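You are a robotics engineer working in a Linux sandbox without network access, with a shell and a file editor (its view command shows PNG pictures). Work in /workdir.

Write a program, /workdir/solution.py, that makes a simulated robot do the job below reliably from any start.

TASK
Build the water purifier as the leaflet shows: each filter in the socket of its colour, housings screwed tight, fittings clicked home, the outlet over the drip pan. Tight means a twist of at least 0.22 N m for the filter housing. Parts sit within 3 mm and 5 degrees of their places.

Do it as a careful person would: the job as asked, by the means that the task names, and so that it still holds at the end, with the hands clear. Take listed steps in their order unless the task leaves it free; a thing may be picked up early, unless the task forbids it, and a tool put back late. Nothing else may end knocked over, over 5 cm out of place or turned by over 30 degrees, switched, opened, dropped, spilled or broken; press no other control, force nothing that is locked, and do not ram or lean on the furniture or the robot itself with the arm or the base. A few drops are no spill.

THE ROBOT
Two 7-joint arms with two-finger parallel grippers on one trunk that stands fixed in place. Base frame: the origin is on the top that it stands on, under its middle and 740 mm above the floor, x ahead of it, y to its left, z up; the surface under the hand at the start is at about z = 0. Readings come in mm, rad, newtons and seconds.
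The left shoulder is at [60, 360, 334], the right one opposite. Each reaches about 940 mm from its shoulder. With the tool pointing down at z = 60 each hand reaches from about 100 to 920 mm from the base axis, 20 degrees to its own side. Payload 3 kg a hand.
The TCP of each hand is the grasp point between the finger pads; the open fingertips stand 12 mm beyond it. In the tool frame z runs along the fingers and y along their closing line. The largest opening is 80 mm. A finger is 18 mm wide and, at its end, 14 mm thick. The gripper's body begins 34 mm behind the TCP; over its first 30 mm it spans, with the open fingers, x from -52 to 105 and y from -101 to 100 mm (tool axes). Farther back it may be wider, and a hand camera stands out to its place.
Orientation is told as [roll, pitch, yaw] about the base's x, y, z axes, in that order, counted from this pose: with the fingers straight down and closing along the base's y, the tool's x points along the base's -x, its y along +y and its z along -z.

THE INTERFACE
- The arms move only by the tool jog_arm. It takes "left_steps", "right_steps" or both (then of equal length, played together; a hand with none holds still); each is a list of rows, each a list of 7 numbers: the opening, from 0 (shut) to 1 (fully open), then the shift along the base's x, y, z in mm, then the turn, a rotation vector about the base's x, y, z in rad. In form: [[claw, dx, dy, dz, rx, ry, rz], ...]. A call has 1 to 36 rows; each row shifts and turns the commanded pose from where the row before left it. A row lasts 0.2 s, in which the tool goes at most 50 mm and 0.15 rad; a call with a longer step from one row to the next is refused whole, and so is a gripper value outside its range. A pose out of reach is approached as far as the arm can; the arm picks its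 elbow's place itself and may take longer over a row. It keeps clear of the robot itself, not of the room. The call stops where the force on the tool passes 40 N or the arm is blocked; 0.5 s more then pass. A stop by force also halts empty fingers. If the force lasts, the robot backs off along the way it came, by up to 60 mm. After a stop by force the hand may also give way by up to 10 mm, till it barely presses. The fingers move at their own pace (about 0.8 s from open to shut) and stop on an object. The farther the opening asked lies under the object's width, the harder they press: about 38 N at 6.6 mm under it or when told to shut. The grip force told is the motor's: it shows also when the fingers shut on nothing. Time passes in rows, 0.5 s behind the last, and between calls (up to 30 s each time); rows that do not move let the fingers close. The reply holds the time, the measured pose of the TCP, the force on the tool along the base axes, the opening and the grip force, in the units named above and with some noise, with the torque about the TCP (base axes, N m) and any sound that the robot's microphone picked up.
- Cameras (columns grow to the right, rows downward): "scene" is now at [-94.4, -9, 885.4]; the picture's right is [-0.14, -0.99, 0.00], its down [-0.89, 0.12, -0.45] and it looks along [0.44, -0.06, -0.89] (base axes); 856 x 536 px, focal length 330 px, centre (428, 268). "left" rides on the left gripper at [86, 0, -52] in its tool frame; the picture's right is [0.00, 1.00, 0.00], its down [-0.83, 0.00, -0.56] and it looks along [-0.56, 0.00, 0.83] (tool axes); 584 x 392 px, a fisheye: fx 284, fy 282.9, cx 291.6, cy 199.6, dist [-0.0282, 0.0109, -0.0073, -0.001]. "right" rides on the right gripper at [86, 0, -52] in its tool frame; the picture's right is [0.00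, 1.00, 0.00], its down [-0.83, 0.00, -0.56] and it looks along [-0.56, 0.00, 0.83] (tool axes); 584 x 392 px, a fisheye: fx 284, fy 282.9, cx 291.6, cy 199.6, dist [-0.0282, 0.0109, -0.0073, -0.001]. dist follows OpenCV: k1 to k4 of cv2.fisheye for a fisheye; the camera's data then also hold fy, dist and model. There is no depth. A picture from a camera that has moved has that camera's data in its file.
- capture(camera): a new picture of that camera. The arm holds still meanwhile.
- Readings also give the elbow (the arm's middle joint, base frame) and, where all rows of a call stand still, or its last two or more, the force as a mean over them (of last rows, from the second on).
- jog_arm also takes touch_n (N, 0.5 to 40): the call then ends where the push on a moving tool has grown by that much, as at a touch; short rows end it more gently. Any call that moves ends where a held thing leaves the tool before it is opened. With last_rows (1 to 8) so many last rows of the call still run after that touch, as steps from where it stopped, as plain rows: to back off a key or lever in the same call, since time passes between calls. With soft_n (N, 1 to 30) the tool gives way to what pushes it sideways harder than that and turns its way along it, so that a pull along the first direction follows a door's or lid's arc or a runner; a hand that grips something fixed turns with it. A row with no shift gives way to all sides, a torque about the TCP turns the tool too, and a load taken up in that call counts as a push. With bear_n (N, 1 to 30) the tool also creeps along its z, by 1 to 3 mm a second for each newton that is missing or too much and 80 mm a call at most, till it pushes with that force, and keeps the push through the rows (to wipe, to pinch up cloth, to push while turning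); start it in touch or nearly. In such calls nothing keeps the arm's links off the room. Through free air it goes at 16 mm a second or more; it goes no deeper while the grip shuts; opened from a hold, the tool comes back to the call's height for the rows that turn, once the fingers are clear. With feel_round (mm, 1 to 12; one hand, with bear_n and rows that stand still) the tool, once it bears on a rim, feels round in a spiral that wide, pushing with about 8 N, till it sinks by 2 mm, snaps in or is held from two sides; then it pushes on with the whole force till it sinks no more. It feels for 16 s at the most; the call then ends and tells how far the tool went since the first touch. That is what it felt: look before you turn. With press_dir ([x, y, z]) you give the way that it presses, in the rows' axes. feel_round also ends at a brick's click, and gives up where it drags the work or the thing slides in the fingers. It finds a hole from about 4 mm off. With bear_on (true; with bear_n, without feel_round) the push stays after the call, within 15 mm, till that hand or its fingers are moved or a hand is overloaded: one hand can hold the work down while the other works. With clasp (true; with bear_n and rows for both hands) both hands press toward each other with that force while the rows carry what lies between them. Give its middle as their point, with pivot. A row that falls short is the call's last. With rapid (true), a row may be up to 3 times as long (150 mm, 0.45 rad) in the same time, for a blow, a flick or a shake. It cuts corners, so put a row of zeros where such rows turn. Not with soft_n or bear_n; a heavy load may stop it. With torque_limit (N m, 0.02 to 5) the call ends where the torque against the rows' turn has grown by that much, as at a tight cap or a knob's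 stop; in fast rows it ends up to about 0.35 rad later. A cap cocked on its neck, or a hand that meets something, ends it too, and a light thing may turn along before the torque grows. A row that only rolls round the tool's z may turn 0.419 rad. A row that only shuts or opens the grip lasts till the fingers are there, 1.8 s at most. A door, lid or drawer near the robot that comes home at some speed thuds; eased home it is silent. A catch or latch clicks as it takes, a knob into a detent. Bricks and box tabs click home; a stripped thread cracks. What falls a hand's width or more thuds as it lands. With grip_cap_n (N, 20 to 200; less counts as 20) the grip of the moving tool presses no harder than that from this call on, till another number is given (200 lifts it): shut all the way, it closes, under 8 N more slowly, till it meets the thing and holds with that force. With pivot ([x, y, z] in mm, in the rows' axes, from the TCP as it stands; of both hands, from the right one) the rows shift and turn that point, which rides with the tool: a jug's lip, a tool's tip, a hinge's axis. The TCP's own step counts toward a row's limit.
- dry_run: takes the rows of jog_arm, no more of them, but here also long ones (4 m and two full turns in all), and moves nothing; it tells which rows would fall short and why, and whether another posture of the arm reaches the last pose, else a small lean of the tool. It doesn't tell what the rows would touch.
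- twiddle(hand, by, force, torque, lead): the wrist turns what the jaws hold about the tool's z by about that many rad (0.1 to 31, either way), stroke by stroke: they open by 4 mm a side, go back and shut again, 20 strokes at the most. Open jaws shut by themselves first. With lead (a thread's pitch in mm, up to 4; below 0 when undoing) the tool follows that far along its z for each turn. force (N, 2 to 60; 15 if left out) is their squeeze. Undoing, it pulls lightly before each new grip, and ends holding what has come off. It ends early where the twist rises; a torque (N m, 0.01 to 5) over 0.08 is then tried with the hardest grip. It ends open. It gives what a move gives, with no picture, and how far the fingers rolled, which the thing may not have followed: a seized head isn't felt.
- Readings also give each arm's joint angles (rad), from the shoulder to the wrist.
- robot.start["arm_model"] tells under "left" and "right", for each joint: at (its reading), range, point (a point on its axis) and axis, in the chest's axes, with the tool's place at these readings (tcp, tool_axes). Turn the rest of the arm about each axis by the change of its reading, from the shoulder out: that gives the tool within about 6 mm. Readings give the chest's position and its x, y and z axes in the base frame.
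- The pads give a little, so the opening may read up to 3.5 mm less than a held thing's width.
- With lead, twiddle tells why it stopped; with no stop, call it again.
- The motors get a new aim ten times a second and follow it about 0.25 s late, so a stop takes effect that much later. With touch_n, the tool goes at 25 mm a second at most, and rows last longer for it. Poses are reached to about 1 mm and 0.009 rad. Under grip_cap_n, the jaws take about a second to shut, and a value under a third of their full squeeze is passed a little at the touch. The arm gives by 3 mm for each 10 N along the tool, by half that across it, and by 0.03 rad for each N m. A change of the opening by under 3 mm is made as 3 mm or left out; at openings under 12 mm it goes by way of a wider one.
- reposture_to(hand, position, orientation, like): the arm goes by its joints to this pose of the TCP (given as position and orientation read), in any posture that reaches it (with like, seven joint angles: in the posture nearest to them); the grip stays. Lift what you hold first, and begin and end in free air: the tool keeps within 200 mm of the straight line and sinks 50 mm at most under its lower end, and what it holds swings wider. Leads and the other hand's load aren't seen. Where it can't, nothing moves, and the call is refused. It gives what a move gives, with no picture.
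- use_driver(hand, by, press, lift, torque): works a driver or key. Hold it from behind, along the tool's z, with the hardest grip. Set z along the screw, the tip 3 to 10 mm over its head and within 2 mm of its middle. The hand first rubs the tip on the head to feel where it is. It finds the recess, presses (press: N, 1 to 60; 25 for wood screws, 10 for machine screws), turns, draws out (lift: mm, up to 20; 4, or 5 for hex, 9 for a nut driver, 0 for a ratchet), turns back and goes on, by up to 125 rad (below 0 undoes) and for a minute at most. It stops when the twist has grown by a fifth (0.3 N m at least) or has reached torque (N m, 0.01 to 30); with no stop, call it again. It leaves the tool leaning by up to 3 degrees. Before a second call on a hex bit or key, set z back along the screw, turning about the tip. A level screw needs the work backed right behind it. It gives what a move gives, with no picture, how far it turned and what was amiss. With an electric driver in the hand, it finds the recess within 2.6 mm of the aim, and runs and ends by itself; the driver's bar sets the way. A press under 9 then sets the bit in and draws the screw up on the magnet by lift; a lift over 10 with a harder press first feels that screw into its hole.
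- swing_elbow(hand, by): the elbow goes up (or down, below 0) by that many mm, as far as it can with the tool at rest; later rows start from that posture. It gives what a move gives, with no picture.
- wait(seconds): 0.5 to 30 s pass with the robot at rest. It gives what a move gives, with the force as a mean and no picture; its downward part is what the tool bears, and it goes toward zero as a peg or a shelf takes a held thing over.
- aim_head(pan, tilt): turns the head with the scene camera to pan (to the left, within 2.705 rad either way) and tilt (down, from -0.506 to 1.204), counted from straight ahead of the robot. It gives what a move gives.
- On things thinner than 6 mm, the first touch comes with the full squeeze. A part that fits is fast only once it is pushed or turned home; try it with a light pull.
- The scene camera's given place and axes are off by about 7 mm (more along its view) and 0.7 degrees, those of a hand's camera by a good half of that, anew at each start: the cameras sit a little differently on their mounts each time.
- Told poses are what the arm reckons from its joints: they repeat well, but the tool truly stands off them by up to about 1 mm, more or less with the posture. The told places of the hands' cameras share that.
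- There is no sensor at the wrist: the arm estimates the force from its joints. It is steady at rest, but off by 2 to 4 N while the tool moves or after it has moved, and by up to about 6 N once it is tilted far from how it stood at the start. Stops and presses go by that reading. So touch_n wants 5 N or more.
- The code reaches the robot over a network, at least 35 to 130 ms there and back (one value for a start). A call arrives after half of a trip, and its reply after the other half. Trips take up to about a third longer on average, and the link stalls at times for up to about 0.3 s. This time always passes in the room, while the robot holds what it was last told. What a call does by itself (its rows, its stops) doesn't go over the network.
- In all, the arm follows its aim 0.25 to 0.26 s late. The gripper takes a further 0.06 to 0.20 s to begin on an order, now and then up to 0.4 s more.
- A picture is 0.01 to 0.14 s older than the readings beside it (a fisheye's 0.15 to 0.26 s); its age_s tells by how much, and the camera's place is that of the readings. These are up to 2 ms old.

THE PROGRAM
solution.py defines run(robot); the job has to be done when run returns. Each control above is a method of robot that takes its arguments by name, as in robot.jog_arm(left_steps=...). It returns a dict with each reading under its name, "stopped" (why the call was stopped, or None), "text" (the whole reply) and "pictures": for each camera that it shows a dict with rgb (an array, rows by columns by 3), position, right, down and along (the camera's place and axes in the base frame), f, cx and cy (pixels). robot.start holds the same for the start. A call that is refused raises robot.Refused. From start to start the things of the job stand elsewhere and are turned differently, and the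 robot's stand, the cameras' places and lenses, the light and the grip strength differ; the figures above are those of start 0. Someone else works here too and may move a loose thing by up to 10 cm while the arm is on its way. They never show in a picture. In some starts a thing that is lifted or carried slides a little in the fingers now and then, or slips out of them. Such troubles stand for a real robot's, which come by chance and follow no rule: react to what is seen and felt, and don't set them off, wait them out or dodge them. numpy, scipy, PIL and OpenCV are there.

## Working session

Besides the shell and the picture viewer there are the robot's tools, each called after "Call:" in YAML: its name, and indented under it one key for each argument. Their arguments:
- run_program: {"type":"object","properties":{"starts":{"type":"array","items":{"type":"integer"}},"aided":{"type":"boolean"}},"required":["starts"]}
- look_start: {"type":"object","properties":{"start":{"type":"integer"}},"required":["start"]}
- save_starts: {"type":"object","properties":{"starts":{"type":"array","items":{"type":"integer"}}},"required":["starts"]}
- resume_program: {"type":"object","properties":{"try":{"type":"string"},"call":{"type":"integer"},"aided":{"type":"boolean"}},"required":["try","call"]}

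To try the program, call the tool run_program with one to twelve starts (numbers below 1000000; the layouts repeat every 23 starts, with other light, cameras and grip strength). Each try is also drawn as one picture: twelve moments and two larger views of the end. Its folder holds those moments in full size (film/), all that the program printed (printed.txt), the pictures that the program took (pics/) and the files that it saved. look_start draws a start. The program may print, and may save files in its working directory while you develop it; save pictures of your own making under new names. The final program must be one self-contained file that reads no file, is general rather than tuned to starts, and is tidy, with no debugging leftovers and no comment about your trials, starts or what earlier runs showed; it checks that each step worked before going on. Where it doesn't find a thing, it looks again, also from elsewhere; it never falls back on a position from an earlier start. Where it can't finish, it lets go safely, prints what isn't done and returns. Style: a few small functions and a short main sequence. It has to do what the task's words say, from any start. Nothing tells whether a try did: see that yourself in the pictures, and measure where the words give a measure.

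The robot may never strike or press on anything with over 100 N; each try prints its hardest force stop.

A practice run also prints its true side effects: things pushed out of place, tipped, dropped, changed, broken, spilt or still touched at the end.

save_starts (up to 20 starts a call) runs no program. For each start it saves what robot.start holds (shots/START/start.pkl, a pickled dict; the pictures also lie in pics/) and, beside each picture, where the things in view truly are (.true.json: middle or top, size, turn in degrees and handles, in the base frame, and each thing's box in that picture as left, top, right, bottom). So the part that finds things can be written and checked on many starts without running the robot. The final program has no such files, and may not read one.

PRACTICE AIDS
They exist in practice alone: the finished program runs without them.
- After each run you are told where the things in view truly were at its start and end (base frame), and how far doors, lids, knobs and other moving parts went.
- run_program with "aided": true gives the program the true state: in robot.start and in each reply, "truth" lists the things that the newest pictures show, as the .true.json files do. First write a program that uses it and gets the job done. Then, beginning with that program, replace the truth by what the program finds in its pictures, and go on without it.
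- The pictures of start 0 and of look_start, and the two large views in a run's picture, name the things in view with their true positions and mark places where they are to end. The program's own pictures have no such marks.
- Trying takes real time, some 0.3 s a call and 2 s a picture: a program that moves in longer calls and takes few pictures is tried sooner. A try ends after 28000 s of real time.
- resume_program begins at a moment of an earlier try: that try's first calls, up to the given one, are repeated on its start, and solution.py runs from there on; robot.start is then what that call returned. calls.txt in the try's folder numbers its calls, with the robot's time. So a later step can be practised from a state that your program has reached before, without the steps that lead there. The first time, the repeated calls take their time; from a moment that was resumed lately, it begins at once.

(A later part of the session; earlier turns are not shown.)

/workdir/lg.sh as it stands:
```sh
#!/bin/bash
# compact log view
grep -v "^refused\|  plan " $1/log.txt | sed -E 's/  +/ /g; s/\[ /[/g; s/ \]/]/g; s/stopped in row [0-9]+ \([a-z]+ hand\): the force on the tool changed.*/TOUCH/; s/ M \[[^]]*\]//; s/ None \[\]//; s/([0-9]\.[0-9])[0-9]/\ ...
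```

```bash
cd /workdir; ./lg.sh runs/023_start0 150 | grep -v "^ truth\|^ gap\|^ take" | head -260
```

```text
base [335.0 -150.3 0.0 -0.0 -0.0 -90.] [array([-2.2, 3.4, -4.1, 0.2, -0.1, 0.4]), array([0.3, 2.2, 4.1, -0.1, -0.0, -0.0])]
leaflet [0.7 0.8 0.7 0.2 0.8 0.8]
STEP gasket 1 t84
 sight gasket support [0.8] [-0.5 0.4 0.0] err [-0.1 -0.1 0.1]
 held support 0.8 [0.6 0.2 -0.8 -0.0 -3.2 -1.1] fit err [-0.4 0.3 0.8] pick err [-0.1 0.1 -0.4]
 base whole 0.8 [-0.9 0.9 0.0] 0.1 close 0.8 [-0.8 0.7 1.1] true [-0. 0.3] -0.0
 touch t134 [-0.1 -0.2 -4.3 -0.0 -0.0 -0.1] F [-0.7 0.9 4.9] gap 3.9
 confirm 0.7 [-0.8 0.3 -0.6 1.7 2.0 -0.1] clear 0.5
STEP gasket 2 t138
 sight gasket support [0.8] [0.2 -0.1 0.0] err [0. -0.4 0.1]
 held support 0.7 [0.0 -0.2 -0.9 0.0 -2.3 1.1] fit err [0.3 -0.5 0.5] pick err [0.1 -0. -0.6]
 base whole 0.8 [0.1 -0.4 -0.1] 0.0 close 0.7 [0.1 -0.3 0.] true [-0. 0.3] -0.0
 touch t169 [0.1 -0.3 0.5 -0.0 0.0 0.2] F [1.2 0. 0.9] gap 4.1 TOUCH
 confirm 0.8 [0.1 0.1 -1.1 0.1 -1.1 -0.0] clear 0.5
STEP gasket 3 t172
 sight gasket support [0.7] [-0.0 0.1 0.0] err [0. -0.1 0.]
 held support 0.8 [0.4 -0.0 -0.6 0.0 -2.4 2.1] fit err [0.5 -0.3 1.] pick err [0.9 -0. -0.3]
 base whole 0.8 [-0.0 0.0 0.1] 0.0 close 0.7 [0.0 0.0 0.2] true [-0. 0.3] -0.0
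 touch t192 [0.5 -0.2 -0.2 -0.1 0.0 -0.1] F [1.2 2.8 2.1] gap 3.7 TOUCH
 confirm 0.6 [-0.4 0.6 -1.2 0. -0.8 -0.0] clear 0.5
STEP gasket 4 t196
 sight gasket support [0.7] [-0.1 0.0 0.0] err [0.3 0.4 0.1]
 held support 0.8 [1.4 0.3 2.4 0.0 -1.2 1.1] fit err [-0.7 -0.1 -0.3] pick err [2.1 -0.2 0.2]
 base whole 0.8 [-0.5 0.6 0.0] -0.0 close 0.7 [-0.3 0.4 0.5] true [-0. 0.3] -0.0
 touch t224 [-0.0 1.1 -2.0 -0.0 -0.0 0.3] F [1.2 2.7 -1.2] gap 3.4 TOUCH
 confirm 0.6 [-1.6 -1.5 3.6 -0.8 0.6 -0.0] clear 0.4
STEP sediment filter t228
 sight sediment filter support [0.6] [-0.0 -0.8 0.0] err [0.7 -1.2 0.1]
 held support 0.8 [2.7 -0.3 -0.9 0.2 -1.2 -0.2] fit err [-0.3 -0. 1.] pick err [1.5 -1.2 0.]
 base whole 0.8 [0.0 0.2 0.0] -0.0 close 0.7 [-0.1 0.2 0.3] true [-0. 0.3] -0.0
 touch t258 [0.9 0.3 10.1 0.1 -0.3 -0.2] F [2.5 -0.9 -1.9] gap 34.4 TOUCH
 bear t259 [1.0 0.0 2.1 0.2 -0.5 -0.2] F [3.2 -0.9 3.6] gap 34.4
 confirm 0.8 [-0.6 -0.7 5.5 -0.7 -0.6 0.0] clear 0.6
STEP carbon filter t263
 sight carbon filter support [0.6] [-0.5 -0.4 0.0] err [0.1 0.6 0.1]
 left? membrane filter [368.0 83.1 48.0] 0.5 [np.float64(1.0)] err [0.1 1.1 0.]
 held support 0.8 [1.4 0.2 -1.0 0.0 -0.4 -0.1] fit err [-1.7 -0.1 0.9] pick err [-0.7 0.6 -0.1]
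 base whole 0.8 [-0.9 0.1 -0.0] -0.1 close 0.7 [-0.9 0.3 0.5] true [-0. 0.3] -0.0
 touch t293 [0.4 0.1 -0.4 -0.1 -0. 0.2] F [-2. 1.6 -0.3] gap 34.3 TOUCH
 bear t295 [0.6 0.1 -0.5 -0.0 -0.0 0.2] F [-2.4 1.2 8.6] gap 34.3
 confirm 0.7 [-0.3 -1.0 2.1 0.4 0.2 -0.0] clear 0.6
STEP membrane filter t299
 sight membrane filter support [0.8] [-0.0 -1.4 0.0] err [0. -0.3 0.]
 held support 0.8 [0.4 0.2 -1.4 -0.1 0.0 -3.2] fit err [-0.3 0.7 0.8] pick err [-0.1 -0.3 -0.8]
 base whole 0.8 [-0.6 0.4 -0.0] -0.0 close 0.6 [-1.1 0.2 0.1] true [-0. 0.3] -0.0
 touch t319 [0.8 -0.9 10.7 0.0 -0.1 0.1] F [1.2 0.6 -1.8] gap 34.0 TOUCH
 bear t320 [0.5 -0.9 1.9 -0.0 -0.0 0.1] F [-0.3 -0.9 0.8] gap 34.0
 confirm 0.7 [-0.1 -0.6 6.6 0.8 2.4 -0.4] clear 0.8
STEP mineral filter t324
 sight mineral filter support [0.7] [-0.9 2.7 0.0] err [0.3 0.3 0.]
 held support 0.7 [1.6 0.1 -1.3 0.0 -0.2 0.5] fit err [-1.3 0.7 1.5] pick err [-0.4 0.7 -0.3]
 base whole 0.8 [-0.9 0.8 0.0] -0.0 close 0.6 [-1.2 0.6 0.1] true [-0. 0.3] -0.0
 touch t344 [1.1 -0.1 -0.4 0.0 -0.2 -0.0] F [0.3 1.3 0.] gap 34.3 TOUCH
 bear t346 [1.1 0.0 -0.4 0.1 -0.1 -0.1] F [0.6 0.7 6.7] gap 34.3
 confirm 0.7 [-0.6 -0.9 4.8 0.9 -0. -0.1] clear 0.8
STEP housing 1 t350
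 sight housing support [0.7 0.4] [-0.0 2.7 0.1] err [-0.1 1.6 -1.]
 held support 0.4 [-0.0 0.0 -0.4 0. -0.7 0.0] fit err [-0.1 1.8 0.] pick err [-1. 1.6 -0.2]
 base whole 0.8 [0.7 -0.3 -0.] -0.1 close 0.4 [-0.0 0.0 0.0] true [-0. 0.3] -0.0
 touch t379 [-0.2 0.0 4.7 0.0 0.2 -0.1] F [-1.1 0.5 0.2] gap 56.9 TOUCH
 bear t380 [0.5 -0.0 4.6 0.1 0.0 -0.0] F [-1.9 -1. 8.8] gap 56.9
 * jog_arm t387 stopped in row 5 (right hand): it sank and bears again, or is held from two sides; the commanded pose is now the measured one []
 feel t387 [-1.0 1.2 0.0 0.0 -0.2 -0.7] F [-0.4 0.9 -0.1] gap 56.8 stopped in row 5 (right hand): it sank and bears again, or is held from two sides; 
 screw right [1.3 1.7 1.6 0.3 0.2 0.2 0.2 0.2 0.2 0.2 0.2 0.2 0.2 0.2 0.3 0.4 0.4 0.4 0.4 0.5 0.6 0.7 1. 1.4] [0.5 0.1 0.2 2.4 -0.0 0.5 -0.7]
 rolled 10.01 t439 [-1.3 0.9 -6.2] [0.4 0.1 0.4 2.4 -0.0 0.5 -0.1]
 * twiddle t476 the twist at the wrist rose to the torque asked for []
 rolled 15.58999999999999 t476 [-1.6 0.8 -10.1] [0.2 0.1 0.5 2.4 -0.1 0.5 -1.4]
 confirm 0.7 [0.8 0.0 1.2 1.1 -0.5 0.2] clear 1.0
STEP housing 2 t479
 sight housing support [0.7 0.4] [-1.2 -0.9 0.1] err [-0.6 -1.5 -0.9]
 held support 0.3 [1.6 -0.1 0.8 0. 0.3 -0.0] fit err [-1.7 0.4 0.9] pick err [0.1 0.5 -0.1]
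 base whole 0.8 [-0.8 0.3 -0.0] 0.1 close 0.3 [-0.4 0.1 0.0] true [-1. 1.3] -0.0
 touch t513 [0.6 0.9 -0.9 -0.1 -0.2 0.1] F [3.1 4.6 1.8] gap 56.9 TOUCH
 bear t514 [0.6 0.8 -0.9 -0.0 -0.2 0.0] F [1.1 9.6 8.1] gap 56.9
 screw left [0.2 0.1 0.1 0.1 0.1 0.2 0.2 0.2 0.3 0.3 0.8 1.5 1.1 0.8 0.7 0.6 0.5 0.4 0.4 0.3 0.3 0.2 0.2 0.2] [0.5 0.3 0.4 2.1 -0.2 0.6 -0.7]
 rolled 10.01 t566 [-0.5 0.2 -7.0] [0.3 0.3 0.5 2.1 -0.3 0.6 -1.2]
 * twiddle t603 the twist at the wrist rose to the torque asked for []
 rolled 15.77999999999999 t603 [-0.4 0.5 -10.1] [0.4 0.3 0.5 2.1 -0.3 0.6 -0.9]
 confirm 0.5 [-1.7 -0.0 1.3 0.3 1.1 0.0] clear 1.0
STEP housing 3 t606
 sight housing support [0.8 0.4] [-0.6 -0.8 0.0] err [-1.3 0.6 -1.]
 held support 0.5 [-4.9 0.2 3.6 0.0 3.4 -1.2] fit err [-4.8 1.9 -4.8] pick err [-0.7 -0.3 0.8]
 base whole 0.7 [-1.6 -1.9 -0.0] -0.4 close 0.2 [-0.1 -0.3 0.0] true [-1. 0.3] -0.0
 touch t639 [-0.7 -0.4 0.8 0.0 0.1 -0.0] F [1.1 2.3 -1.4] gap 56.6 TOUCH
 bear t641 [-0.8 -0.5 0.8 -0.0 0.2 0.1] F [-0.5 1.3 10.2] gap 56.6
 screw left [0.2 0.2 0.2 0.2 0.2 0.2 0.2 0.2 0.3 0.4 0.8 1.7 0.9 0.7 0.6 0.5 0.5 0.4 0.3 0.3 0.3 0.2 0.2 0.2] [0.8 0.5 0.1 1.8 -0.1 0.7 -0.7]
 rolled 10.01 t696 [-0.2 0.3 -6.9] [0.6 0.5 0.4 1.8 -0.3 0.7 -1.1]
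 * twiddle t734 the twist at the wrist rose to the torque asked for []
 rolled 15.62999999999998 t734 [0.0 0.7 -10.6] [0.6 0.5 0.4 1.8 -0.3 0.8 -0.8]
 confirm 0.6 [-2.0 -0.3 1.6 -0.0 1.2 -0.0] clear 1.0
STEP housing 4 t736
 sight housing support [0.7 0.4] [-1.1 4.0 0.1] err [-1.4 0.9 -1.]
 held support 0.4 [0.8 0.1 -3.1 0.0 -1.8 -0.2] fit err [0.1 -1. -0.4] pick err [-1.4 0.3 0.4]
 base whole 0.0 [0. 0. 0.] -0.0 close 0.0 [0. 0. 0.] true [-1. 0.3] -0.0
 touch t775 [-0.1 -1.6 10.4 -0.4 0.2 0.0] F [0.1 3.7 -0.9] gap 56.6 TOUCH
 bear t777 [0.5 -1.4 10.3 -0.1 -0.0 0.0] F [1.1 4.1 9.7] gap 56.6
 feel t794 [0.2 0.7 8.4 -0.1 -0.2 -1.4] F [-2.7 3.7 4.2] gap 56.4 None ['the right tool went since the first touch: [-0.9, -1.8, -1.8]']
!! the housing does not go into its seat t794
 held support 0.4 [-1.5 0.0 -3.1 -0. -1.4 0.8] fit err [0.6 1.5 -0.1] pick err [-0.9 0.8 -2.3]
 down t820 [0.4 -0.0 -0.0 0.1 -0.1 0.0] F [-0.8 0.9 1.1] gap 56.4 TOUCH
 sight housing support [0.6 0.3] [0.7 -3. 0.0] err [1.7 -0.9 -1.1]
 search 190 []
STEP housing 4 t837
 sight housing support [0.6 0.3] [-1.2 0.2 0.0] err [0.5 -0.7 -1.1]
 held support 0.4 [1.7 -0.0 -1.4 -0.0 -2.3 0.3] fit err [-0.7 0.5 -1.] pick err [-0.9 0.8 0.3]
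 base whole 0.0 [0. 0. 0.] -0.0 close 0.0 [0. 0. 0.] true [-1. 0.3] -0.0
 touch t863 [0.0 -1.2 10.8 -0.4 0.1 -0.2] F [0.2 4.4 -1.6] gap 56.6 TOUCH
 bear t865 [-0.2 -1.5 9.8 -0.4 -0.1 0.4] F [0.2 4.9 9.6] gap 56.6
 feel t882 [-4.3 -0.0 9.3 -1.2 0.5 -3.3] F [6.2 8.2 5.5] gap 56.5 None ['the right tool went since the first touch: [1.2, -4.0, -0.5]']
!! the housing does not go into its seat t882
 held support 0.4 [0.0 0.0 0.7 0.0 4.0 0.8] fit err [-1.3 -1.4 -0.5] pick err [-0.7 0.6 -0.3]
 down t904 [-1.2 -0.1 0.3 -0.0 0.2 -0.0] F [-0.5 4.2 -0.2] gap 56.5 TOUCH
 sight housing support [0.2] [0.2 1.5 -0.0] err [0.2 4.1 -0.5]
!! the housing is not where it was t907
 search 190 [('housing', array([560., -580., 0., 0., -0., 2.]))]
STEP housing 4 t926
 sight housing support [0.6] [0.4 0.1 0.0] err [0.5 0.6 -0.3]
 held support 0.5 [0.8 0.3 -1.0 0.0 0.9 0.2] fit err [-1.5 0.1 1.6] pick err [-0.5 -0.1 0.4]
 base whole 0.8 [-0.6 0.3 0.] 0.1 close 0.6 [-0.9 0.1 0.0] true [-1. 0.3] -0.0
 touch t950 [0.9 0.1 10.8 0.1 -0.4 -0.0] F [1. 2.4 -2.2] gap 57.5 TOUCH
 bear t952 [1.9 -0.1 9.6 0.1 -0.4 0.0] F [-1. 1.2 10.3] gap 57.5
 * jog_arm t969 stopped in row 5 (right hand): it sank and bears again, or is held from two sides; the commanded pose is now the measured one []
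 feel t969 [-2.4 -0.6 -0.1 -0.3 0.8 -4.] F [-2. 1.4 1.1] gap 57.5 stopped in row 5 (right hand): it sank and bears again, or is held from two sides; t
 screw left [0.2 0.2 0.2 0.2 0.2 0.2 0.3 0.3 0.3 0.5 4.2 1.7 0.9 0.7 0.6 0.6 0.5 0.4 0.4 0.3 0.3 0.3 0.2 0.2] [0.8 0.7 0.2 1.4 -0.2 0.9 -0.6]
 rolled 10.01 t1026 [-1.7 -0.8 -5.7] [0.7 0.8 0.4 1.4 -0.3 0.9 -1.1]
 * twiddle t1063 the twist at the wrist rose to the torque asked for []
 rolled 15.65999999999999 t1063 [-1.7 -0.1 -9.3] [0.8 0.7 0.3 1.4 -0.3 0.9 -0.7]
 confirm 0.7 [-1. -1.2 1.0 0.5 1.0 -0.0] clear 1.0
STEP jumper 1 t1065
 sight jumper support [0.9 0.4] [0.0 0.6 0.0] 
!! the fingers did not close on the jumper t1084
 left? jumper [313.3 165.0 9.2] 0.0 [np.float64(1.0), np.float64(1.0), np.float64(1.0)] 
 search 190 [('jumper', array([295., 175., 10., 19., 119., 116.]))]
STEP jumper 1 t1102
 sight jumper support [0.7 0.3] [0.6 1.3 -0.0] 
 held support 0.6 [-0.6 0.0 -0.1 -0.0 -0.5 0.1] fit pick 
 base whole 0.5 [-2.8 -1.3 -0.] 0.0 close 0.6 [-2.6 -0.9 0.0] true [-2. 0.3] -0.0
 touch t1137 [0.4 -0.1 2.9 -0.0 -0.0 -0.1] F [-2.3 4.7 2.6] gap 57.5 TOUCH
 bear t1139 [0.4 -0.0 2.6 -0.3 -0.2 -0.2] F [-1.4 4.8 11.2] gap 57.5
 * jog_arm t1140 stopped in row 4 (right hand): the force on the tool passed its limit at 40 N (the readings are from after the stop); the commanded p
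 push t1140 [0.4 -0.0 1.2 -0.3 -0.3 -0.0] F [-1.9 4.7 2.4] gap 57.2 stopped in row 4 (right hand): the force on the tool passed its limit at 40 N (the
 confirm 0.5 [0.7 -2.4 0.8 0.1 0.3 -0.5] clear 1.0
STEP jumper 2 t1144
 sight jumper support [0.9 0.4] [-0.7 1.2 0.1] 
 held support 0.7 [-0.7 0.0 -0.9 0.0 4.9 -0.0] fit pick 
 down t1188 [0.3 0.1 3.1 0.1 0.0 0.0] F [-1. 2.5 1.9] gap 57.4 TOUCH
 sight jumper support [0.8] [-3.9 0.2 0.0] 
 sight jumper support [0.9] [1.3 -0.0 0.0] 
 held support 0.4 [-1.8 0.0 0.0 -0.0 4.8 -0.1] fit pick 
 base whole 0.3 [-2.1 -0.4 -0.] 0.2 close 0.3 [-2.0 -0.4 0.1] true [-2. 0.3] -0.0
 touch t1221 [0.3 -0.2 1.3 -0.0 -0.0 0.1] F [-0.7 0.4 2.3] gap 57.6 TOUCH
 bear t1223 [0.2 -0.3 1.2 -0.0 -0.0 0.1] F [-2.3 3. 9.1] gap 57.6 None ['stops so far: 1, the hardest at 40 N']
 * jog_arm t1225 ['heard: snap']
 push t1225 [1.0 -0.0 0.1 -0.0 -0.1 0.1] F [-5.1 9.5 20.] gap 57.6 None ['heard: snap', 'stops so far: 1, the hardest at 40 N']
 confirm 0.4 [0.3 -2.4 0.2 -0.1 0.6 -0.5] clear 1.0
STEP jumper 3 t1229
 sight jumper support [0.8 0.4] [0.0 -0.4 0.] 
 held support 0.2 [-0.1 0.0 -0.4 -0.0 -0.0 -0.3] fit pick 
 down t1267 [-0.2 0.5 -0.0 0.0 -0.0 -0.0] F [0.2 2.6 2.2] gap 29.5 TOUCH
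 sight jumper support [0.7 0.4] [0.9 0.5 0.0] 
 sight jumper support [0.8 0.4] [0.0 -1.4 0.0] 
 held support 0.8 [1.6 -0.2 -1.1 0.0 -0.5 0.0] fit pick 
 down t1303 [-0.3 0.8 0.9 0.1 0.0 0.1] F [1.5 3.5 2.7] gap 57.6 TOUCH
 sight jumper support [0.8] [0.3 -0.4 0.0] 
 sight jumper support [0.7] [0.4 -1.2 0.0] 
 held support 0.6 [-0.3 0.2 0.3 -0.0 1.8 0.3] fit pick 
 base whole 0.5 [-2.5 -0.7 0.] -0.3 close 0.6 [-2.2 -0.6 0.4] true [-2. 0.3] -0.0
 touch t1328 [0.2 0.1 8.3 0.0 -0.0 -0.3] F [0.2 0.1 0.] gap 57.6 TOUCH
 bear t1330 [-0.2 0.8 0.6 -0.0 -0.0 -0.3] F [-4.3 4.6 10.8] gap 57.6 None ['stops so far: 1, the hardest at 40 N']
 * jog_arm t1331 ['heard: snap']
 push t1331 [0.4 1.0 -0.7 0.0 -0.2 -0.1] F [-6.6 11.3 20.5] gap 57.6 None ['heard: snap', 'stops so far: 1, the hardest at 40 N']
 confirm 0.4 [0.3 -2.2 0.6 0.4 0.2 -0.7] clear 1.0
STEP gauge t1335
 sight gauge support [0.6] [-1.7 -0.9 0.0] err [-1.3 -0.5 -0.1]
 held support 0.0 [0.4 0. 0.6 -0. 0.3 0.0] fit err [1. 3.6 -0.4] pick err [1.1 3.7 0.3]
 base whole 0.7 [-0.8 2.0 0.0] 0.3 close 0.3 [-0.6 0.4 0.2] true [-2. 0.3] -0.0
 touch t1358 [-0.3 -0.0 13.0 -0.0 0.1 -0.0] F [0.9 -0.2 2.4] gap 38.5 TOUCH
 bear t1360 [-0.5 -0.1 12.9 -0.0 -0.1 -0.0] F [0.2 0.8 8.8] gap 38.4 None ['stops so far: 1, the hardest at 40 N']
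 * jog_arm t1366 stopped in row 5 (left hand): it sank and bears again, or is held from two sides; the commanded pose is now the measured one []
 feel t1366 [1.2 0.1 1.1 -1.2 -0.0 0.0] F [0.9 -0.4 4.8] gap 38.5 stopped in row 5 (left hand): it sank and bears again, or is held from two sides; th
 * jog_arm t1367 ['heard: snap']
 push t1367 [0.8 0.2 -0.3 -1.0 -0.2 0.0] F [0. 4.2 20.5] gap 38.5 None ['heard: snap', 'stops so far: 1, the hardest at 40 N']
 confirm 0.7 [-2.5 0.0 -0.6 1.3 -0.7 0.0] clear 1.0
STEP knob t1371
 sight knob support [0.9] [-0.0 -0.7 -0.0] 
 held support 0.8 [-1.5 -0.0 1.2 0.0 -0.1 0.1] fit pick 
 base whole 0.8 [-0.5 -0.8 0.0] -0.1 close 0.5 [-1.2 -0.7 0.0] true [-2. 0.3] -0.0
 touch t1396 [-0.0 -0.4 8.9 0.0 0.0 -0.2] F [0.5 1.2 2.7] gap 30.7 TOUCH
 bear t1397 [-0.0 -0.5 8.8 0.0 0.1 -0.2] F [-0.7 3.3 8.1] gap 30.7 None ['stops so far: 1, the hardest at 40 N']
 * jog_arm t1400 stopped in row 5 (left hand): it sank and bears again, or is held from two sides; the commanded pose is now the measured one []
 feel t1400 [-0.0 -0.2 1.4 -0.2 -0.4 -0.2] F [0.4 2.4 3.4] gap 30.7 stopped in row 5 (left hand): it sank and bears again, or is held from two sides; 
 * jog_arm t1402 ['heard: snap']
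 push t1402 [0.2 0.1 -0.0 -0.0 -0.4 -0.3] F [-3.4 9.9 22.5] gap 30.7 None ['heard: snap', 'stops so far: 1, the hardest at 40 N']
 confirm 0.9 [0.1 -0.2 -2.0 0.8 1.1 0.0] clear 1.0
STEP drip pan t1406
 sight drip pan support [0.8] [-0.1 1.2 -0.1] err [-0.8 1.1 -0.1]
 held support 0.5 [-2.5 0.0 1.3 0.0 -1.4 -0.3] fit err [2. -1.2 -1.1] pick err [-0.8 -1.2 0.2]
 base whole 0.7 [-0.3 0.3 0.0] -0.0 close 0.4 [-1.9 0.4 0.0] true [-2. 0.3] -0.0
 touch t1440 [-0.8 0.2 5.5 -0.0 -0.0 -0.0] F [0.9 1.4 1.9] gap 70.1 TOUCH
 bear t1442 [-0.7 0.3 5.5 -0.0 -0.0 -0.0] F [1.4 0. 1.2] gap 70.1 None ['stops so far: 1, the hardest at 40 N']
 * jog_arm t1446 stopped in row 5 (right hand): it sank and bears again, or is held from two sides; the commanded pose is now the measured one []
 feel t1446 [1.1 -0.6 -0.4 -0.3 -0.2 -0.6] F [-0.5 -0.5 -1.4] gap 70.1 stopped in row 5 (right hand): it sank and bears again, or is held from two sid
 confirm 0.4 [0.0 -2.5 -0.1 -0.3 0.3 -0.0] clear 0.8
STEP drip grid t1450
!! the right arm was hindered: it took another posture t1460
 search 190 []
STEP drip grid t1486
 sight drip grid support [0.9] [-0.2 -0.8 0.] err [-0.1 -1. 0.]
 held support 0.8 [0.4 -0.4 -0.0 0.0 -0.5 0.1] fit err [1. -0.2 -0.4] pick err [1.4 0.3 -0.5]
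 base whole 0.7 [0.2 0.3 -0.0] -0.1 close 0.4 [-1.1 0.0 0.0] true [-2. 0.3] -0.0
 touch t1511 [0.2 -0.0 -2.6 -0.0 -0.1 0.0] F [1.3 -0.4 1.6] gap 60.8 TOUCH
 bear t1512 [0.6 0.1 -2.9 0.0 0.0 0.0] F [0.4 0.5 10.3] gap 60.8 None ['stops so far: 1, the hardest at 40 N']
 confirm 0.8 [0.9 -1.7 -0.3 0.3 0.4 0.0] clear 0.9
STEP outlet t1517
 sight outlet support [0.9 0.1] [0.1 0.6 -0.] 
 held support 0.5 [-1.4 -0.1 -2.8 -0.0 1.1 2.0] fit pick 
 down t1548 [0.2 0.2 -0.7 -0.0 -0.0 -0.1] F [1.2 3.7 2.4] gap 8.6 TOUCH
 sight outlet support [0.4] [-1.1 -1.4 0.0] 
 sight outlet support [0.7] [3.0 -0.4 0.0] 
 held support 0.4 [1.2 0.0 0.6 -0.0 0.1 0.0] fit pick 
 base whole 0.7 [-1.5 -1.2 -0.0] -0.1 close 0.3 [-0.0 -1.1 0.0] true [-2. 0.3] -0.0
 touch t1573 [0.7 -0.2 1.5 -0.0 -0.1 -0.2] F [-1.2 -2.3 1.] gap 8.9 TOUCH
 bear t1575 [1.1 -0.2 1.0 0.0 -0.1 0.1] F [-2.2 -2.6 9.8] gap 8.9 None ['stops so far: 1, the hardest at 40 N']
 * jog_arm t1576 ['heard: snap']
 push t1576 [2.7 -0.6 -0.3 0.0 -0.3 0.1] F [-4.8 0.1 22.3] gap 8.9 None ['heard: snap', 'stops so far: 1, the hardest at 40 N']
 confirm 0.6 [4.7 -0.6 -2.7 -0.2 -1.3 -1.4] clear 1.0
```

```bash
cd /workdir; ./lg.sh runs/023_start5 140 | grep -v "^ truth\|^ gap\|^ rolled\|^ screw" | awk '/^STEP/{s=$0; buf=""} {print}' | grep -n "STEP\|!!\|search\|left?\|\*\|walled" | cut -c1-170 | head -120
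```

```text
3:STEP gasket 1 t82
10:STEP gasket 2 t145
17:STEP gasket 3 t171
24:STEP gasket 4 t205
31:STEP sediment filter t245
39:STEP carbon filter t272
48:STEP membrane filter t320
56:STEP mineral filter t358
64:STEP housing 1 t397
71: * twiddle t515 the twist at the wrist rose to the torque asked for []
73:STEP housing 2 t518
80: * twiddle t645 the twist at the wrist rose to the torque asked for []
82:STEP housing 3 t648
89: * twiddle t772 the twist at the wrist rose to the torque asked for []
91:STEP housing 4 t774
99:!! the housing does not go into its seat t832
103: search 190 []
104:STEP housing 4 t870
112:!! the housing does not go into its seat t919
116: search 190 []
117:STEP housing 4 t964
125:!! the housing does not go into its seat t1011
129: search 190 []
130:STEP housing 4 t1054
137: * jog_arm t1100 stopped in row 5 (right hand): it sank and bears again, or is held from two sides; the commanded pose is now the measured o
139: * twiddle t1186 the twist at the wrist rose to the torque asked for []
141:STEP jumper 1 t1189
158: * jog_arm t1291 ['heard: snap']
161:STEP jumper 2 t1295
173: * jog_arm t1378 stopped in row 5 (right hand): it sank and bears again, or is held from two sides; the commanded pose is now the measured o
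175:!! the jumper does not go into its seat t1378
179: search 190 []
180:STEP jumper 2 t1427
187: * jog_arm t1465 stopped in row 5 (right hand): it sank and bears again, or is held from two sides; the commanded pose is now the measured o
189:!! the jumper does not go into its seat t1465
193: search 190 []
194:STEP jumper 2 t1505
202:!! the jumper does not go into its seat t1552
206: search 190 []
207:STEP jumper 2 t1594
215:!! the jumper does not go into its seat t1637
219: search 190 []
220:STEP jumper 2 t1678
227: * jog_arm t1708 ['heard: snap']
230:STEP jumper 3 t1713
237: * jog_arm t1758 stopped in row 5 (left hand): it sank and bears again, or is held from two sides; the commanded pose is now the measured on
243:!! the jumper does not click t1780
247:!! the jumper is not where it was t1813
248: search 190 []
249:STEP jumper 3 t1833
256: * jog_arm t1860 stopped in row 5 (right hand): it sank and bears again, or is held from two sides; the commanded pose is now the measured o
260: * jog_arm t1876 stopped in row 5 (right hand): it sank and bears again, or is held from two sides; the commanded pose is now the measured o
263:!! the jumper does not click t1878
267:!! the jumper is not where it was t1901
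268: search 190 [('jumper', array([565., -247., 9., 70., -72., -69.]))]
269:STEP jumper 3 t1913
276: * jog_arm t1948 stopped in row 5 (left hand): it sank and bears again, or is held from two sides; the commanded pose is now the measured on
278: * jog_arm t1950 ['heard: snap']
281:STEP gauge t1954
288: * jog_arm t1985 ['heard: snap']
291:STEP knob t1989
298: * jog_arm t2014 ['heard: snap']
301:STEP drip pan t2018
304: * jog_arm t2031 stopped in row 4 (right hand): the held thing left the tool; the commanded pose is now the measured one []
305:!! the drip pan slipped out of the fingers t2031
306: search 190 [('drip pan', array([306., -38., -0., 0., -0., -1.]))]
307:STEP drip pan t2049
314: * jog_arm t2090 stopped in row 5 (right hand): it sank and bears again, or is held from two sides; the commanded pose is now the measured o
317:STEP drip grid t2094
324: * jog_arm t2131 stopped in row 5 (right hand): it sank and bears again, or is held from two sides; the commanded pose is now the measured o
327:STEP outlet t2135
339: * jog_arm t2205 ['heard: snap']
```

```bash
cd /workdir; ./lg.sh runs/023_start5 135 | grep -v "^ rolled\|^ screw\|^ gap" | sed -n '/STEP housing 1/,/STEP gauge/p' | grep -v "^ \* \|^ down\|^ truth"; ./lg.sh runs/023_start5 135 | sed -n '/STEP drip pan/,/STEP drip grid/p'; cat runs/023_start5/printed.txt | tail -5; ls runs/023_start5 | grep -v "^p[0-9]"
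```

```text
STEP housing 1 t397
 take housing left t397 grasp 12 w 57 lean 14 hover 90 open 72
 sight housing support [0.8 0.3] [1.1 -0.1 0.1] err [0.8 -0.9 -0.9]
 held support 0.3 [4.9 0.0 0.4 -0. 1.8 -0.0] fit err [-2.1 -1.9 4.6] pick err [0.5 -0.4 -0.1]
 base whole 0.7 [-0.2 -1.2 0.0] -0.0 close 0.0 [0.0 -0.0 -0.] true [0.1 0.5] -0.0
 touch t424 [-0.1 0.3 -0.1 -0.0 0.0 -0.0] F [-1.8 5.9 1.1] gap 57.1 TOUCH
 bear t426 [-0.1 0.3 -0.1 -0.0 0.0 -0.0] F [-2.7 5.9 8.5] gap 57.1
 confirm 0.7 [-1.2 -1.5 1.4 -0.7 0.6 0.1] clear 1.0
STEP housing 2 t518
 take housing left t518 grasp 7 w 57 lean 20 hover 90 open 72
 sight housing support [0.6 0.4] [-1.2 -2.2 0.1] err [1. -0.6 -0.9]
 held support 0.4 [0.8 0.0 1.7 0. 0.1 2.1] fit err [-2.1 -0.1 -0.3] pick err [-0.2 0.6 0.9]
 base whole 0.0 [-0. 0. 0.] 0.0 close 0.0 [-0. 0. 0.] true [0.1 0.5] -0.0
 touch t547 [0.7 -0.9 1.2 -0.0 -0.1 -0.0] F [0.4 7.8 1.9] gap 56.8 TOUCH
 bear t548 [0.6 -0.9 1.2 -0.0 -0.1 -0.0] F [-0.5 8. 4.9] gap 56.8
 confirm 0.5 [0.3 1.2 1.4 1.1 -0.4 -0.0] clear 1.0
STEP housing 3 t648
 take housing right t648 grasp 17 w 53 lean 1 hover 90 open 68
 sight housing support [0.6 0.4] [0.4 1.1 0.0] err [0.6 0.1 -1.1]
 held support 0.5 [-0.2 -0.1 -0.7 -0. 1.3 0.6] fit err [0.5 0. -0.2] pick err [1.2 -0.2 0.]
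 base whole 0.0 [-0. 0. 0.] 0.0 close 0.0 [-0. 0. 0.] true [0.1 0.5] -0.0
 touch t679 [-0.2 0.0 0.0 0.2 0.1 0.1] F [-2.4 -0.7 1.3] gap 55.3 TOUCH
 bear t680 [-0.2 0.0 0.0 0.1 0.1 0.0] F [-3.2 -3.3 9.1] gap 55.3
 confirm 0.6 [1.9 -0.6 1.5 0.0 -1.1 0.0] clear 1.0
STEP housing 4 t774
 take housing left t774 grasp 12 w 57 lean 14 hover 90 open 72
 sight housing support [0.8 0.4] [-0.0 0.3 0.0] err [-0.4 0.3 -0.9]
 held support 0.3 [2.3 -0.0 2.9 0. 0.8 -0.0] fit err [-0.6 2.3 1.8] pick err [2.9 0.3 0.3]
 base whole 0.7 [-1.0 -0.2 0.0] -0.1 close 0.2 [0.0 -0.1 -0.] true [-0.9 -0.5] -0.0
 touch t813 [0.5 0.8 14.3 0.2 -0.2 0.4] F [0. 3.8 0.2] gap 57.1 TOUCH
 bear t815 [0.8 1.1 11.4 0.3 -0.2 0.5] F [-0.5 5.7 8.8] gap 57.1
 feel t832 [1.1 8.2 7.6 -1.1 0.8 -2.0] F [-5.6 0.9 9.2] gap 57.1 None ['the left tool went since the first touch: [6.6, 7.7, -3.7]']
!! the housing does not go into its seat t832
 held support 0.7 [3.5 -0.4 -0.8 -0.0 -4.8 1.2] fit err [2.1 0.5 3.5] pick err [-1.3 0. -0.3]
 sight housing support [0.6] [2.0 -1.7 0.0] err [-0.9 -1.5 -0.4]
 search 190 []
STEP housing 4 t870
 take housing right t870 grasp 0 w 57 lean 0 hover 90 open 72
 sight housing support [0.6] [1.0 1.3 0.1] err [0.1 -0.1 -0.3]
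 held support 0.4 [1.7 0.4 -1.8 -0.2 0.4 0.4] fit err [-1.9 -0.2 2.] pick err [-0. 0.9 0.2]
 base whole 0.8 [-1.2 -0.2 0.0] -0.3 close 0.7 [-1.1 0.1 0.0] true [-0.9 -0.5] -0.0
 touch t901 [1.9 -0.9 9.9 -0.1 -0.1 0.0] F [-0.3 -0.3 -1.] gap 57.6 TOUCH
 bear t902 [3.0 -1.2 8.9 -0.2 -0.1 -0.0] F [-0.9 -1.1 9.1] gap 57.6
 feel t919 [3.1 -6.4 7.8 0.4 -0.9 3.9] F [1.1 -0.5 3.1] gap 57.6 None ['the right tool went since the first touch: [3.8, -5.2, -0.9]']
!! the housing does not go into its seat t919
 held support 0.3 [1.9 -0.0 -2.5 -0.0 -1.9 -0.1] fit err [-1.9 0.2 2.5] pick err [-1.3 0.2 -0.1]
 sight housing support [0.6] [2.9 -0.1 0.1] err [0.9 0.1 -0.4]
 search 190 []
STEP housing 4 t964
 take housing right t964 grasp 0 w 57 lean 0 hover 90 open 72
 sight housing support [0.6] [0.0 0.3 0.1] err [0.9 0.5 -0.3]
 held support 0.4 [1.3 0.4 -1.9 -0.1 0.3 0.5] fit err [-1.2 -1.3 1.9] pick err [0.3 -0.7 0.]
 base whole 0.8 [-1.0 -0.2 0.] -0.3 close 0.7 [-1.0 0.2 -0.0] true [-0.9 -0.5] -0.0
 touch t992 [0.5 -0.5 10.7 -0.2 -0.0 -0.2] F [-1.7 -1.8 -1.8] gap 56.8 TOUCH
 bear t994 [1.4 -1.4 9.1 -0.5 -0.4 -0.0] F [-0.2 -4.5 8.8] gap 56.8
 feel t1011 [0.9 -6.7 7.3 1.2 -0.5 4.1] F [-5.5 2.7 5.7] gap 56.4 None ['the right tool went since the first touch: [5.2, -6.2, -1.6]']
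!! the housing does not go into its seat t1011
 held support 0.3 [1.3 0.1 -2.7 0.0 -2.8 0.2] fit err [-1.5 0.6 2.8] pick err [-2.1 0.5 0.]
 sight housing support [0.6] [4.9 -0.0 0.1] err [-0.1 0.2 -0.4]
 search 190 []
STEP housing 4 t1054
 take housing right t1054 grasp 0 w 57 lean 0 hover 90 open 72
 sight housing support [0.6] [-0.2 0.3 0.1] err [-0.3 0.5 -0.2]
 held support 0.5 [0.5 0.4 -0.6 -0.1 0.7 0.2] fit err [-1.4 0.3 0.9] pick err [-0.2 0.7 0.3]
 base whole 0.8 [-1.1 -0.2 0.0] -0.3 close 0.7 [-1.0 0.1 0.0] true [-0.9 -0.5] -0.0
 touch t1084 [0.0 -0.2 10.9 -0.2 0.1 0.1] F [-1.6 -3. 0.5] gap 57.5 TOUCH
 bear t1086 [0.9 -0.4 10.5 -0.3 -0.0 0.1] F [-2.5 -4. 7.5] gap 57.5
 feel t1100 [-5.1 0.3 0.4 0.1 0.7 -1.7] F [-1.8 -3.3 0.9] gap 57.1 stopped in row 5 (right hand): it sank and bears again, or is held f
 confirm 0.6 [1.9 -0.4 1.8 1.0 -0.2 0.0] clear 1.0
STEP jumper 1 t1189
 take jumper left t1189 grasp 22 w 30 lean 22 hover 90 open 45
 sight jumper support [0.9 0.4] [0.2 0.4 0.0] 
 held support 0.5 [0.8 0.2 -0.5 -0.0 -2.9 -1.6] fit pick 
 sight jumper support [0.9 0.4] [0.6 -0.3 0.0] 
 take jumper right t1224 grasp 5 w 57 lean 47 hover 90 open 72
 sight jumper support [0.9 0.4] [-0.2 0.1 0.0] 
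 held support 0.5 [0.8 0.1 1.4 -0.0 -1.5 -0.5] fit pick 
 sight jumper support [0.7] [-1.0 -0.7 0.1] 
 take jumper right t1263 grasp 0 w 57 lean 0 hover 90 open 72
 sight jumper support [0.8] [1.2 -1.2 0.0] 
 held support 0.6 [-1.9 -0.0 0.3 -0. 2.9 0.4] fit pick 
 base whole 0.4 [-1.2 -0.9 0.0] -0.5 close 0.5 [-1.6 -0.7 0.1] true [-0.9 -1.5] -1.0
 touch t1288 [0.6 -0.6 1.4 -0.0 0.0 -0.0] F [-0.8 -2.4 -1.6] gap 57.6 TOUCH
 bear t1289 [0.8 -0.6 1.2 -0.1 -0.0 -0.0] F [-3.1 -6.2 10.2] gap 57.6
 push t1291 [0.0 -0.2 -0. -0.1 0.0 -0.1] F [-5.6 -15.4 21.2] gap 57.6 None ['heard: snap']
 confirm 0.3 [0.7 -1.2 0.9 0.3 0.1 -0.2] clear 1.0
STEP jumper 2 t1295
 take jumper left t1295 grasp 5 w 57 lean 47 hover 90 open 72
 sight jumper support [0.9 0.4] [0.1 0.6 0.0] 
 held support 0.4 [-0.1 0.0 2.3 -0. -5.5 0.4] fit pick 
 sight jumper support [0.6] [-1.8 -4.2 0.0] 
 take jumper right t1336 grasp 1 w 57 lean 12 hover 90 open 72
 sight jumper support [0.9] [2.0 3.0 0.1] 
 held support 0.5 [-0.1 -0.4 -0.7 -0.0 3.5 4.2] fit pick 
 base whole 0.6 [-1.2 -1.1 0.0] -0.2 close 0.4 [-1.1 -1.1 0.8] true [-0.9 -1.5] -1.0
 touch t1366 [-0.5 0.5 9.8 0.0 0.2 -0.2] F [0.6 -0.2 0.3] gap 57.1 TOUCH
 bear t1368 [-0.5 0.5 9.6 0.0 0.0 0.0] F [-1. -4.4 11.] gap 57.1
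 feel t1378 [-0.7 -2.5 7.9 -0.0 0.4 1.4] F [-4.5 -1.2 -0.3] gap 57.1 stopped in row 5 (right hand): it sank and bears again, or is held
!! the jumper does not go into its seat t1378
 held support 0.7 [1.0 -0.5 -1.7 -0.1 -3.5 4.2] fit pick 
 sight jumper support [0.8] [2.7 -0.2 0.1] 
 search 190 []
STEP jumper 2 t1427
 take jumper right t1427 grasp 0 w 57 lean 0 hover 90 open 72
 sight jumper support [0.8] [-0.1 0.1 0.0] 
 held support 0.6 [-1.4 0.0 0.4 0.0 1.0 -3.1] fit pick 
 base whole 0.3 [-2.0 -0.6 0.0] -0.5 close 0.5 [-2.2 -0.5 0.2] true [-0.9 -1.5] -1.0
 touch t1454 [0.4 -0.6 10.1 0.0 -0.0 -0.0] F [-0.5 -2.4 0.6] gap 57.5 TOUCH
 bear t1455 [0.6 -0.7 10.0 -0.1 0.0 -0.2] F [-0.4 -6.1 8.6] gap 57.5
 feel t1465 [-0.2 -3.9 8.8 -0.0 -1.7 -1.9] F [-0.7 -0.9 -0.9] gap 57.5 stopped in row 5 (right hand): it sank and bears again, or is he
!! the jumper does not go into its seat t1465
 held support 0.8 [2.7 -0.2 0.0 0.0 -14.2 -3.6] fit pick 
 sight jumper support [0.9] [2.6 -0.2 0.0] 
 search 190 []
STEP jumper 2 t1505
 take jumper right t1505 grasp 0 w 57 lean 0 hover 90 open 72
 sight jumper support [0.8] [0.2 0.1 0.0] 
 held support 0.4 [0.6 0.1 1.0 -0.1 -1.5 2.8] fit pick 
 base whole 0.5 [-1.9 -0.5 0.0] -0.5 close 0.5 [-2.1 -0.6 0.1] true [-0.9 -1.5] -1.0
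 touch t1534 [0.3 -0.8 13.0 0.0 0.0 0.3] F [0.6 -3.8 -0.2] gap 55.4 TOUCH
 bear t1535 [0.2 -0.7 12.9 -0.2 -0.2 0.4] F [0.7 -5.6 8.9] gap 55.4
 feel t1552 [-1.6 -2.0 12.3 -0.1 -0.6 0.2] F [0.9 -0.9 8.1] gap 55.3 None ['the right tool went since the first touch: [1.6, -2.1, -0.5
!! the jumper does not go into its seat t1552
 held support 0.7 [2.6 -0.3 -0.4 -0.0 -7.2 5.6] fit pick 
 sight jumper support [0.9] [-1.6 0.8 0.0] 
 search 190 []
STEP jumper 2 t1594
 take jumper right t1594 grasp 0 w 57 lean 0 hover 90 open 72
 sight jumper support [0.8] [-0.1 0.0 0.0] 
 held support 0.5 [-1.7 -0.2 0.8 -0.1 -0.9 3.6] fit pick 
 base whole 0.4 [-2.0 -0.6 0.0] -0.5 close 0.5 [-2.2 -0.6 0.1] true [-0.9 -1.5] -1.0
 touch t1622 [0.0 -0.3 10.2 0.3 -0.0 0.1] F [-0.4 -2.4 -1.4] gap 57.5 TOUCH
 bear t1623 [0.3 -0.4 10.1 0.1 -0.0 0.2] F [-0.2 -5.2 9.4] gap 57.5
 feel t1637 [-3.2 -8.5 8.1 -0.0 -1.0 -4.3] F [4.9 12.6 6.1] gap 57.3 None ['the right tool went since the first touch: [8.1, -4.1, -1.9
!! the jumper does not go into its seat t1637
 held support 0.5 [5.2 -0.4 -2.4 -0.0 -13.4 2.0] fit pick 
 sight jumper support [0.9] [3.6 -1.0 0.0] 
 search 190 []
STEP jumper 2 t1678
 take jumper right t1678 grasp 0 w 57 lean 0 hover 90 open 72
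 sight jumper support [0.8] [-0.2 -0.3 0.0] 
 held support 0.5 [-2.0 0.2 0.5 -0.0 1.7 0.0] fit pick 
 base whole 0.4 [-2.0 -0.6 0.0] -0.5 close 0.4 [-2.0 -0.6 0.1] true [-0.9 -1.5] -1.0
 touch t1705 [0.9 0.0 1.3 -0.0 0.0 -0.2] F [-1.5 -3.4 -0.1] gap 57.6 TOUCH
 bear t1707 [0.9 -0.0 1.1 -0.1 -0.1 -0.2] F [-3.2 -6.4 11.] gap 57.6
 push t1708 [0.6 0.4 -0.1 -0.1 0.0 -0.2] F [-5.6 -12. 21.] gap 57.6 None ['heard: snap']
 confirm 0.4 [0.6 -2.3 0.2 0.4 0.2 -0.8] clear 1.0
STEP jumper 3 t1713
 take jumper left t1713 grasp 5 w 57 lean 47 hover 90 open 72
 sight jumper support [0.9 0.4] [0.3 -0.4 0.0] 
 held support 0.5 [-1.4 0. 2.1 0.0 -3.2 -1.5] fit pick 
 base whole 0.2 [-0.1 -1.9 0.0] -0.5 close 0.3 [-0.1 -0.7 0.4] true [-0.9 -1.5] -1.0
 touch t1748 [-0.3 -0.0 12.6 0.0 -0.0 -0.1] F [1.1 0.3 0.] gap 55.9 TOUCH
 bear t1749 [-0.3 0.0 12.4 0.1 0.3 -0.1] F [0.1 -0.4 9.5] gap 55.9
 feel t1758 [-0.2 -3.9 4.8 1. -6.5 -3.4] F [0.7 0.3 2.2] gap 55.8 stopped in row 5 (left hand): it sank and bears again, or is held fro
 push t1760 [0.0 -4.2 3.7 1.3 -5.8 -3.5] F [-0.1 0.1 22.1] gap 55.8
 push t1761 [0.2 -4.1 3.0 1.5 -5.6 -3.5] F [-0.2 -1. 30.1] gap 55.8
 push t1778 [-0.1 -5.7 5.1 -1.2 -9.8 -5.4] F [6.6 0. 5.7] gap 55.4 None ['the left tool went since the first touch: [-0.2, 1.9, 2.2]']
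 push t1780 [-0.1 -5.7 5.0 -0.7 -9.6 -5.2] F [5.6 0.7 21.1] gap 55.4
!! the jumper does not click t1780
 held support 0.6 [-2.6 -0. 3.1 -0.0 -3.5 1.9] fit pick 
 sight jumper support [0.8] [5.4 -5.8 0.1] 
!! the jumper is not where it was t1813
 search 190 []
STEP jumper 3 t1833
 take jumper right t1833 grasp 0 w 57 lean 0 hover 90 open 72
 sight jumper support [0.8] [-1.8 1.7 0.0] 
 held support 0.6 [-2.0 0.0 0.1 -0.0 3.2 0.1] fit pick 
 base whole 0.5 [-4. -0.2 0.0] -0.8 close 0.2 [0.1 0.1 -0.0] true [-1.9 -0.5] -1.0
 touch t1855 [0.5 -0.5 11.1 -0.1 -0.0 0.2] F [-1.5 -1.4 -1.5] gap 57.6 TOUCH
 bear t1856 [0.5 -2.0 10.1 -0.1 -0.1 0.2] F [0.4 -3.3 10.5] gap 57.6
 feel t1860 [-0.5 -3.0 4.0 0.2 1.3 1.3] F [-1. -1.8 -1.3] gap 57.6 stopped in row 5 (right hand): it sank and bears again, or is held f
 push t1862 [-0.4 -3.4 3.5 0.1 1.3 1.3] F [-6. -12.1 21.8] gap 57.6
 push t1864 [-0.6 -4.3 1.0 0.0 1.5 1.2] F [-5. -13.9 28.9] gap 57.8
 push t1876 [0.1 -6.8 -2.0 -0.9 -1.6 2.5] F [-1.6 -1.5 1.5] gap 57.8 stopped in row 5 (right hand): it sank and bears again, or is held
 push t1878 [0.1 -7.0 -2.0 -0.9 -1.6 2.6] F [-2.5 -2.2 4.2] gap 57.8
!! the jumper does not click t1878
 held support 0.2 [4.8 0.3 2.1 -0.0 -0.8 0.5] fit pick 
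 sight jumper support [0.3] [-6.4 -3.0 -0.] 
!! the jumper is not where it was t1901
 search 190 [('jumper', array([565., -247., 9., 70., -72., -69.]))]
STEP jumper 3 t1913
 take jumper left t1913 grasp 5 w 57 lean 47 hover 90 open 72
 sight jumper support [0.9 0.4] [0.6 -0.9 0.0] 
 held support 0.6 [-4.1 -0.1 2.1 0.0 -4.6 0.0] fit pick 
 base whole 0.2 [-0.1 -1.2 0.0] -0.4 close 0.2 [-1.8 -0.9 0.8] true [-1.9 -0.5] -1.0
 touch t1943 [0.0 -0.0 8.5 -0. -0.0 -0.1] F [1. -0.2 -0.1] gap 57.6 TOUCH
 bear t1945 [-0.8 0.4 7.0 0.1 -0.1 0.0] F [2.5 4.2 11.1] gap 57.6
 feel t1948 [-1.5 -0.6 -0.2 0.4 0.7 0.1] F [0.2 -0.5 0.9] gap 57.6 stopped in row 5 (left hand): it sank and bears again, or is held fr
 push t1950 [-1.5 -0.7 -1.4 0.8 0.5 0.1] F [0.3 1.1 22.2] gap 57.6 None ['heard: snap']
 confirm 0.6 [1.3 -4.2 1.0 -1.8 0.0 -0.2] clear 1.0
STEP gauge t1954
STEP drip pan t2018
 take drip pan right t2018 grasp 2 w 71 lean 15 hover 90 open 80
 sight drip pan support [0.9] [0.5 2.2 -0.0] err [-0.2 0.8 -0.1]
 gap 70.0 37.7 [0.1 0.2 0.0 -0.1 -0.3 0.3]
 * jog_arm t2031 stopped in row 4 (right hand): the held thing left the tool; the commanded pose is now the measured one []
!! the drip pan slipped out of the fingers t2031
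 search 190 [('drip pan', array([306., -38., -0., 0., -0., -1.]))]
STEP drip pan t2049
 take drip pan right t2049 grasp 0 w 71 lean 0 hover 90 open 80
 sight drip pan support [0.8] [0.0 1.3 -0.0] err [-0. 1.1 -0.1]
 gap 70.0 38.5 [0.2 0.6 0.2 -0.2 0. -0.0]
 held support 0.4 [1.3 -0.2 -1.6 0.1 2.0 0.1] fit err [-0.6 -0.7 2.] pick err [1.1 -0.4 0.4]
 base whole 0.7 [-1.4 0.5 0.0] -0.8 close 0.2 [-0.7 1.0 0.0] true [-1.9 -0.5] -1.0
 touch t2075 [-0.3 -0.0 5.8 -0.0 0.0 0.1] F [-0.5 -0.6 -0.8] gap 70.0 TOUCH
 bear t2077 [-1.0 -0.2 5.6 0.0 0.0 0.1] F [-0.3 -1.8 9.1] gap 70.0
 * jog_arm t2090 stopped in row 5 (right hand): it sank and bears again, or is held from two sides; the commanded pose is now the measu
 feel t2090 [0.7 -3.2 2.0 -1.7 2.9 -0.8] F [-0.9 -3.6 0.6] gap 70.0 stopped in row 5 (right hand): it sank and bears again, or is held 
 confirm 0.3 [-0.0 -2.1 -0.0 -0.4 0.0 -1.0] clear 0.8
 truth drip pan [-0.5 -3.8 8.8] yaw -91.0 tilt 0 [40.0, 58.0]
STEP drip grid t2094
calls.txt
film
film.png
log.txt
pics
printed.txt
solution.py
state.pkl
survey.pkl
```

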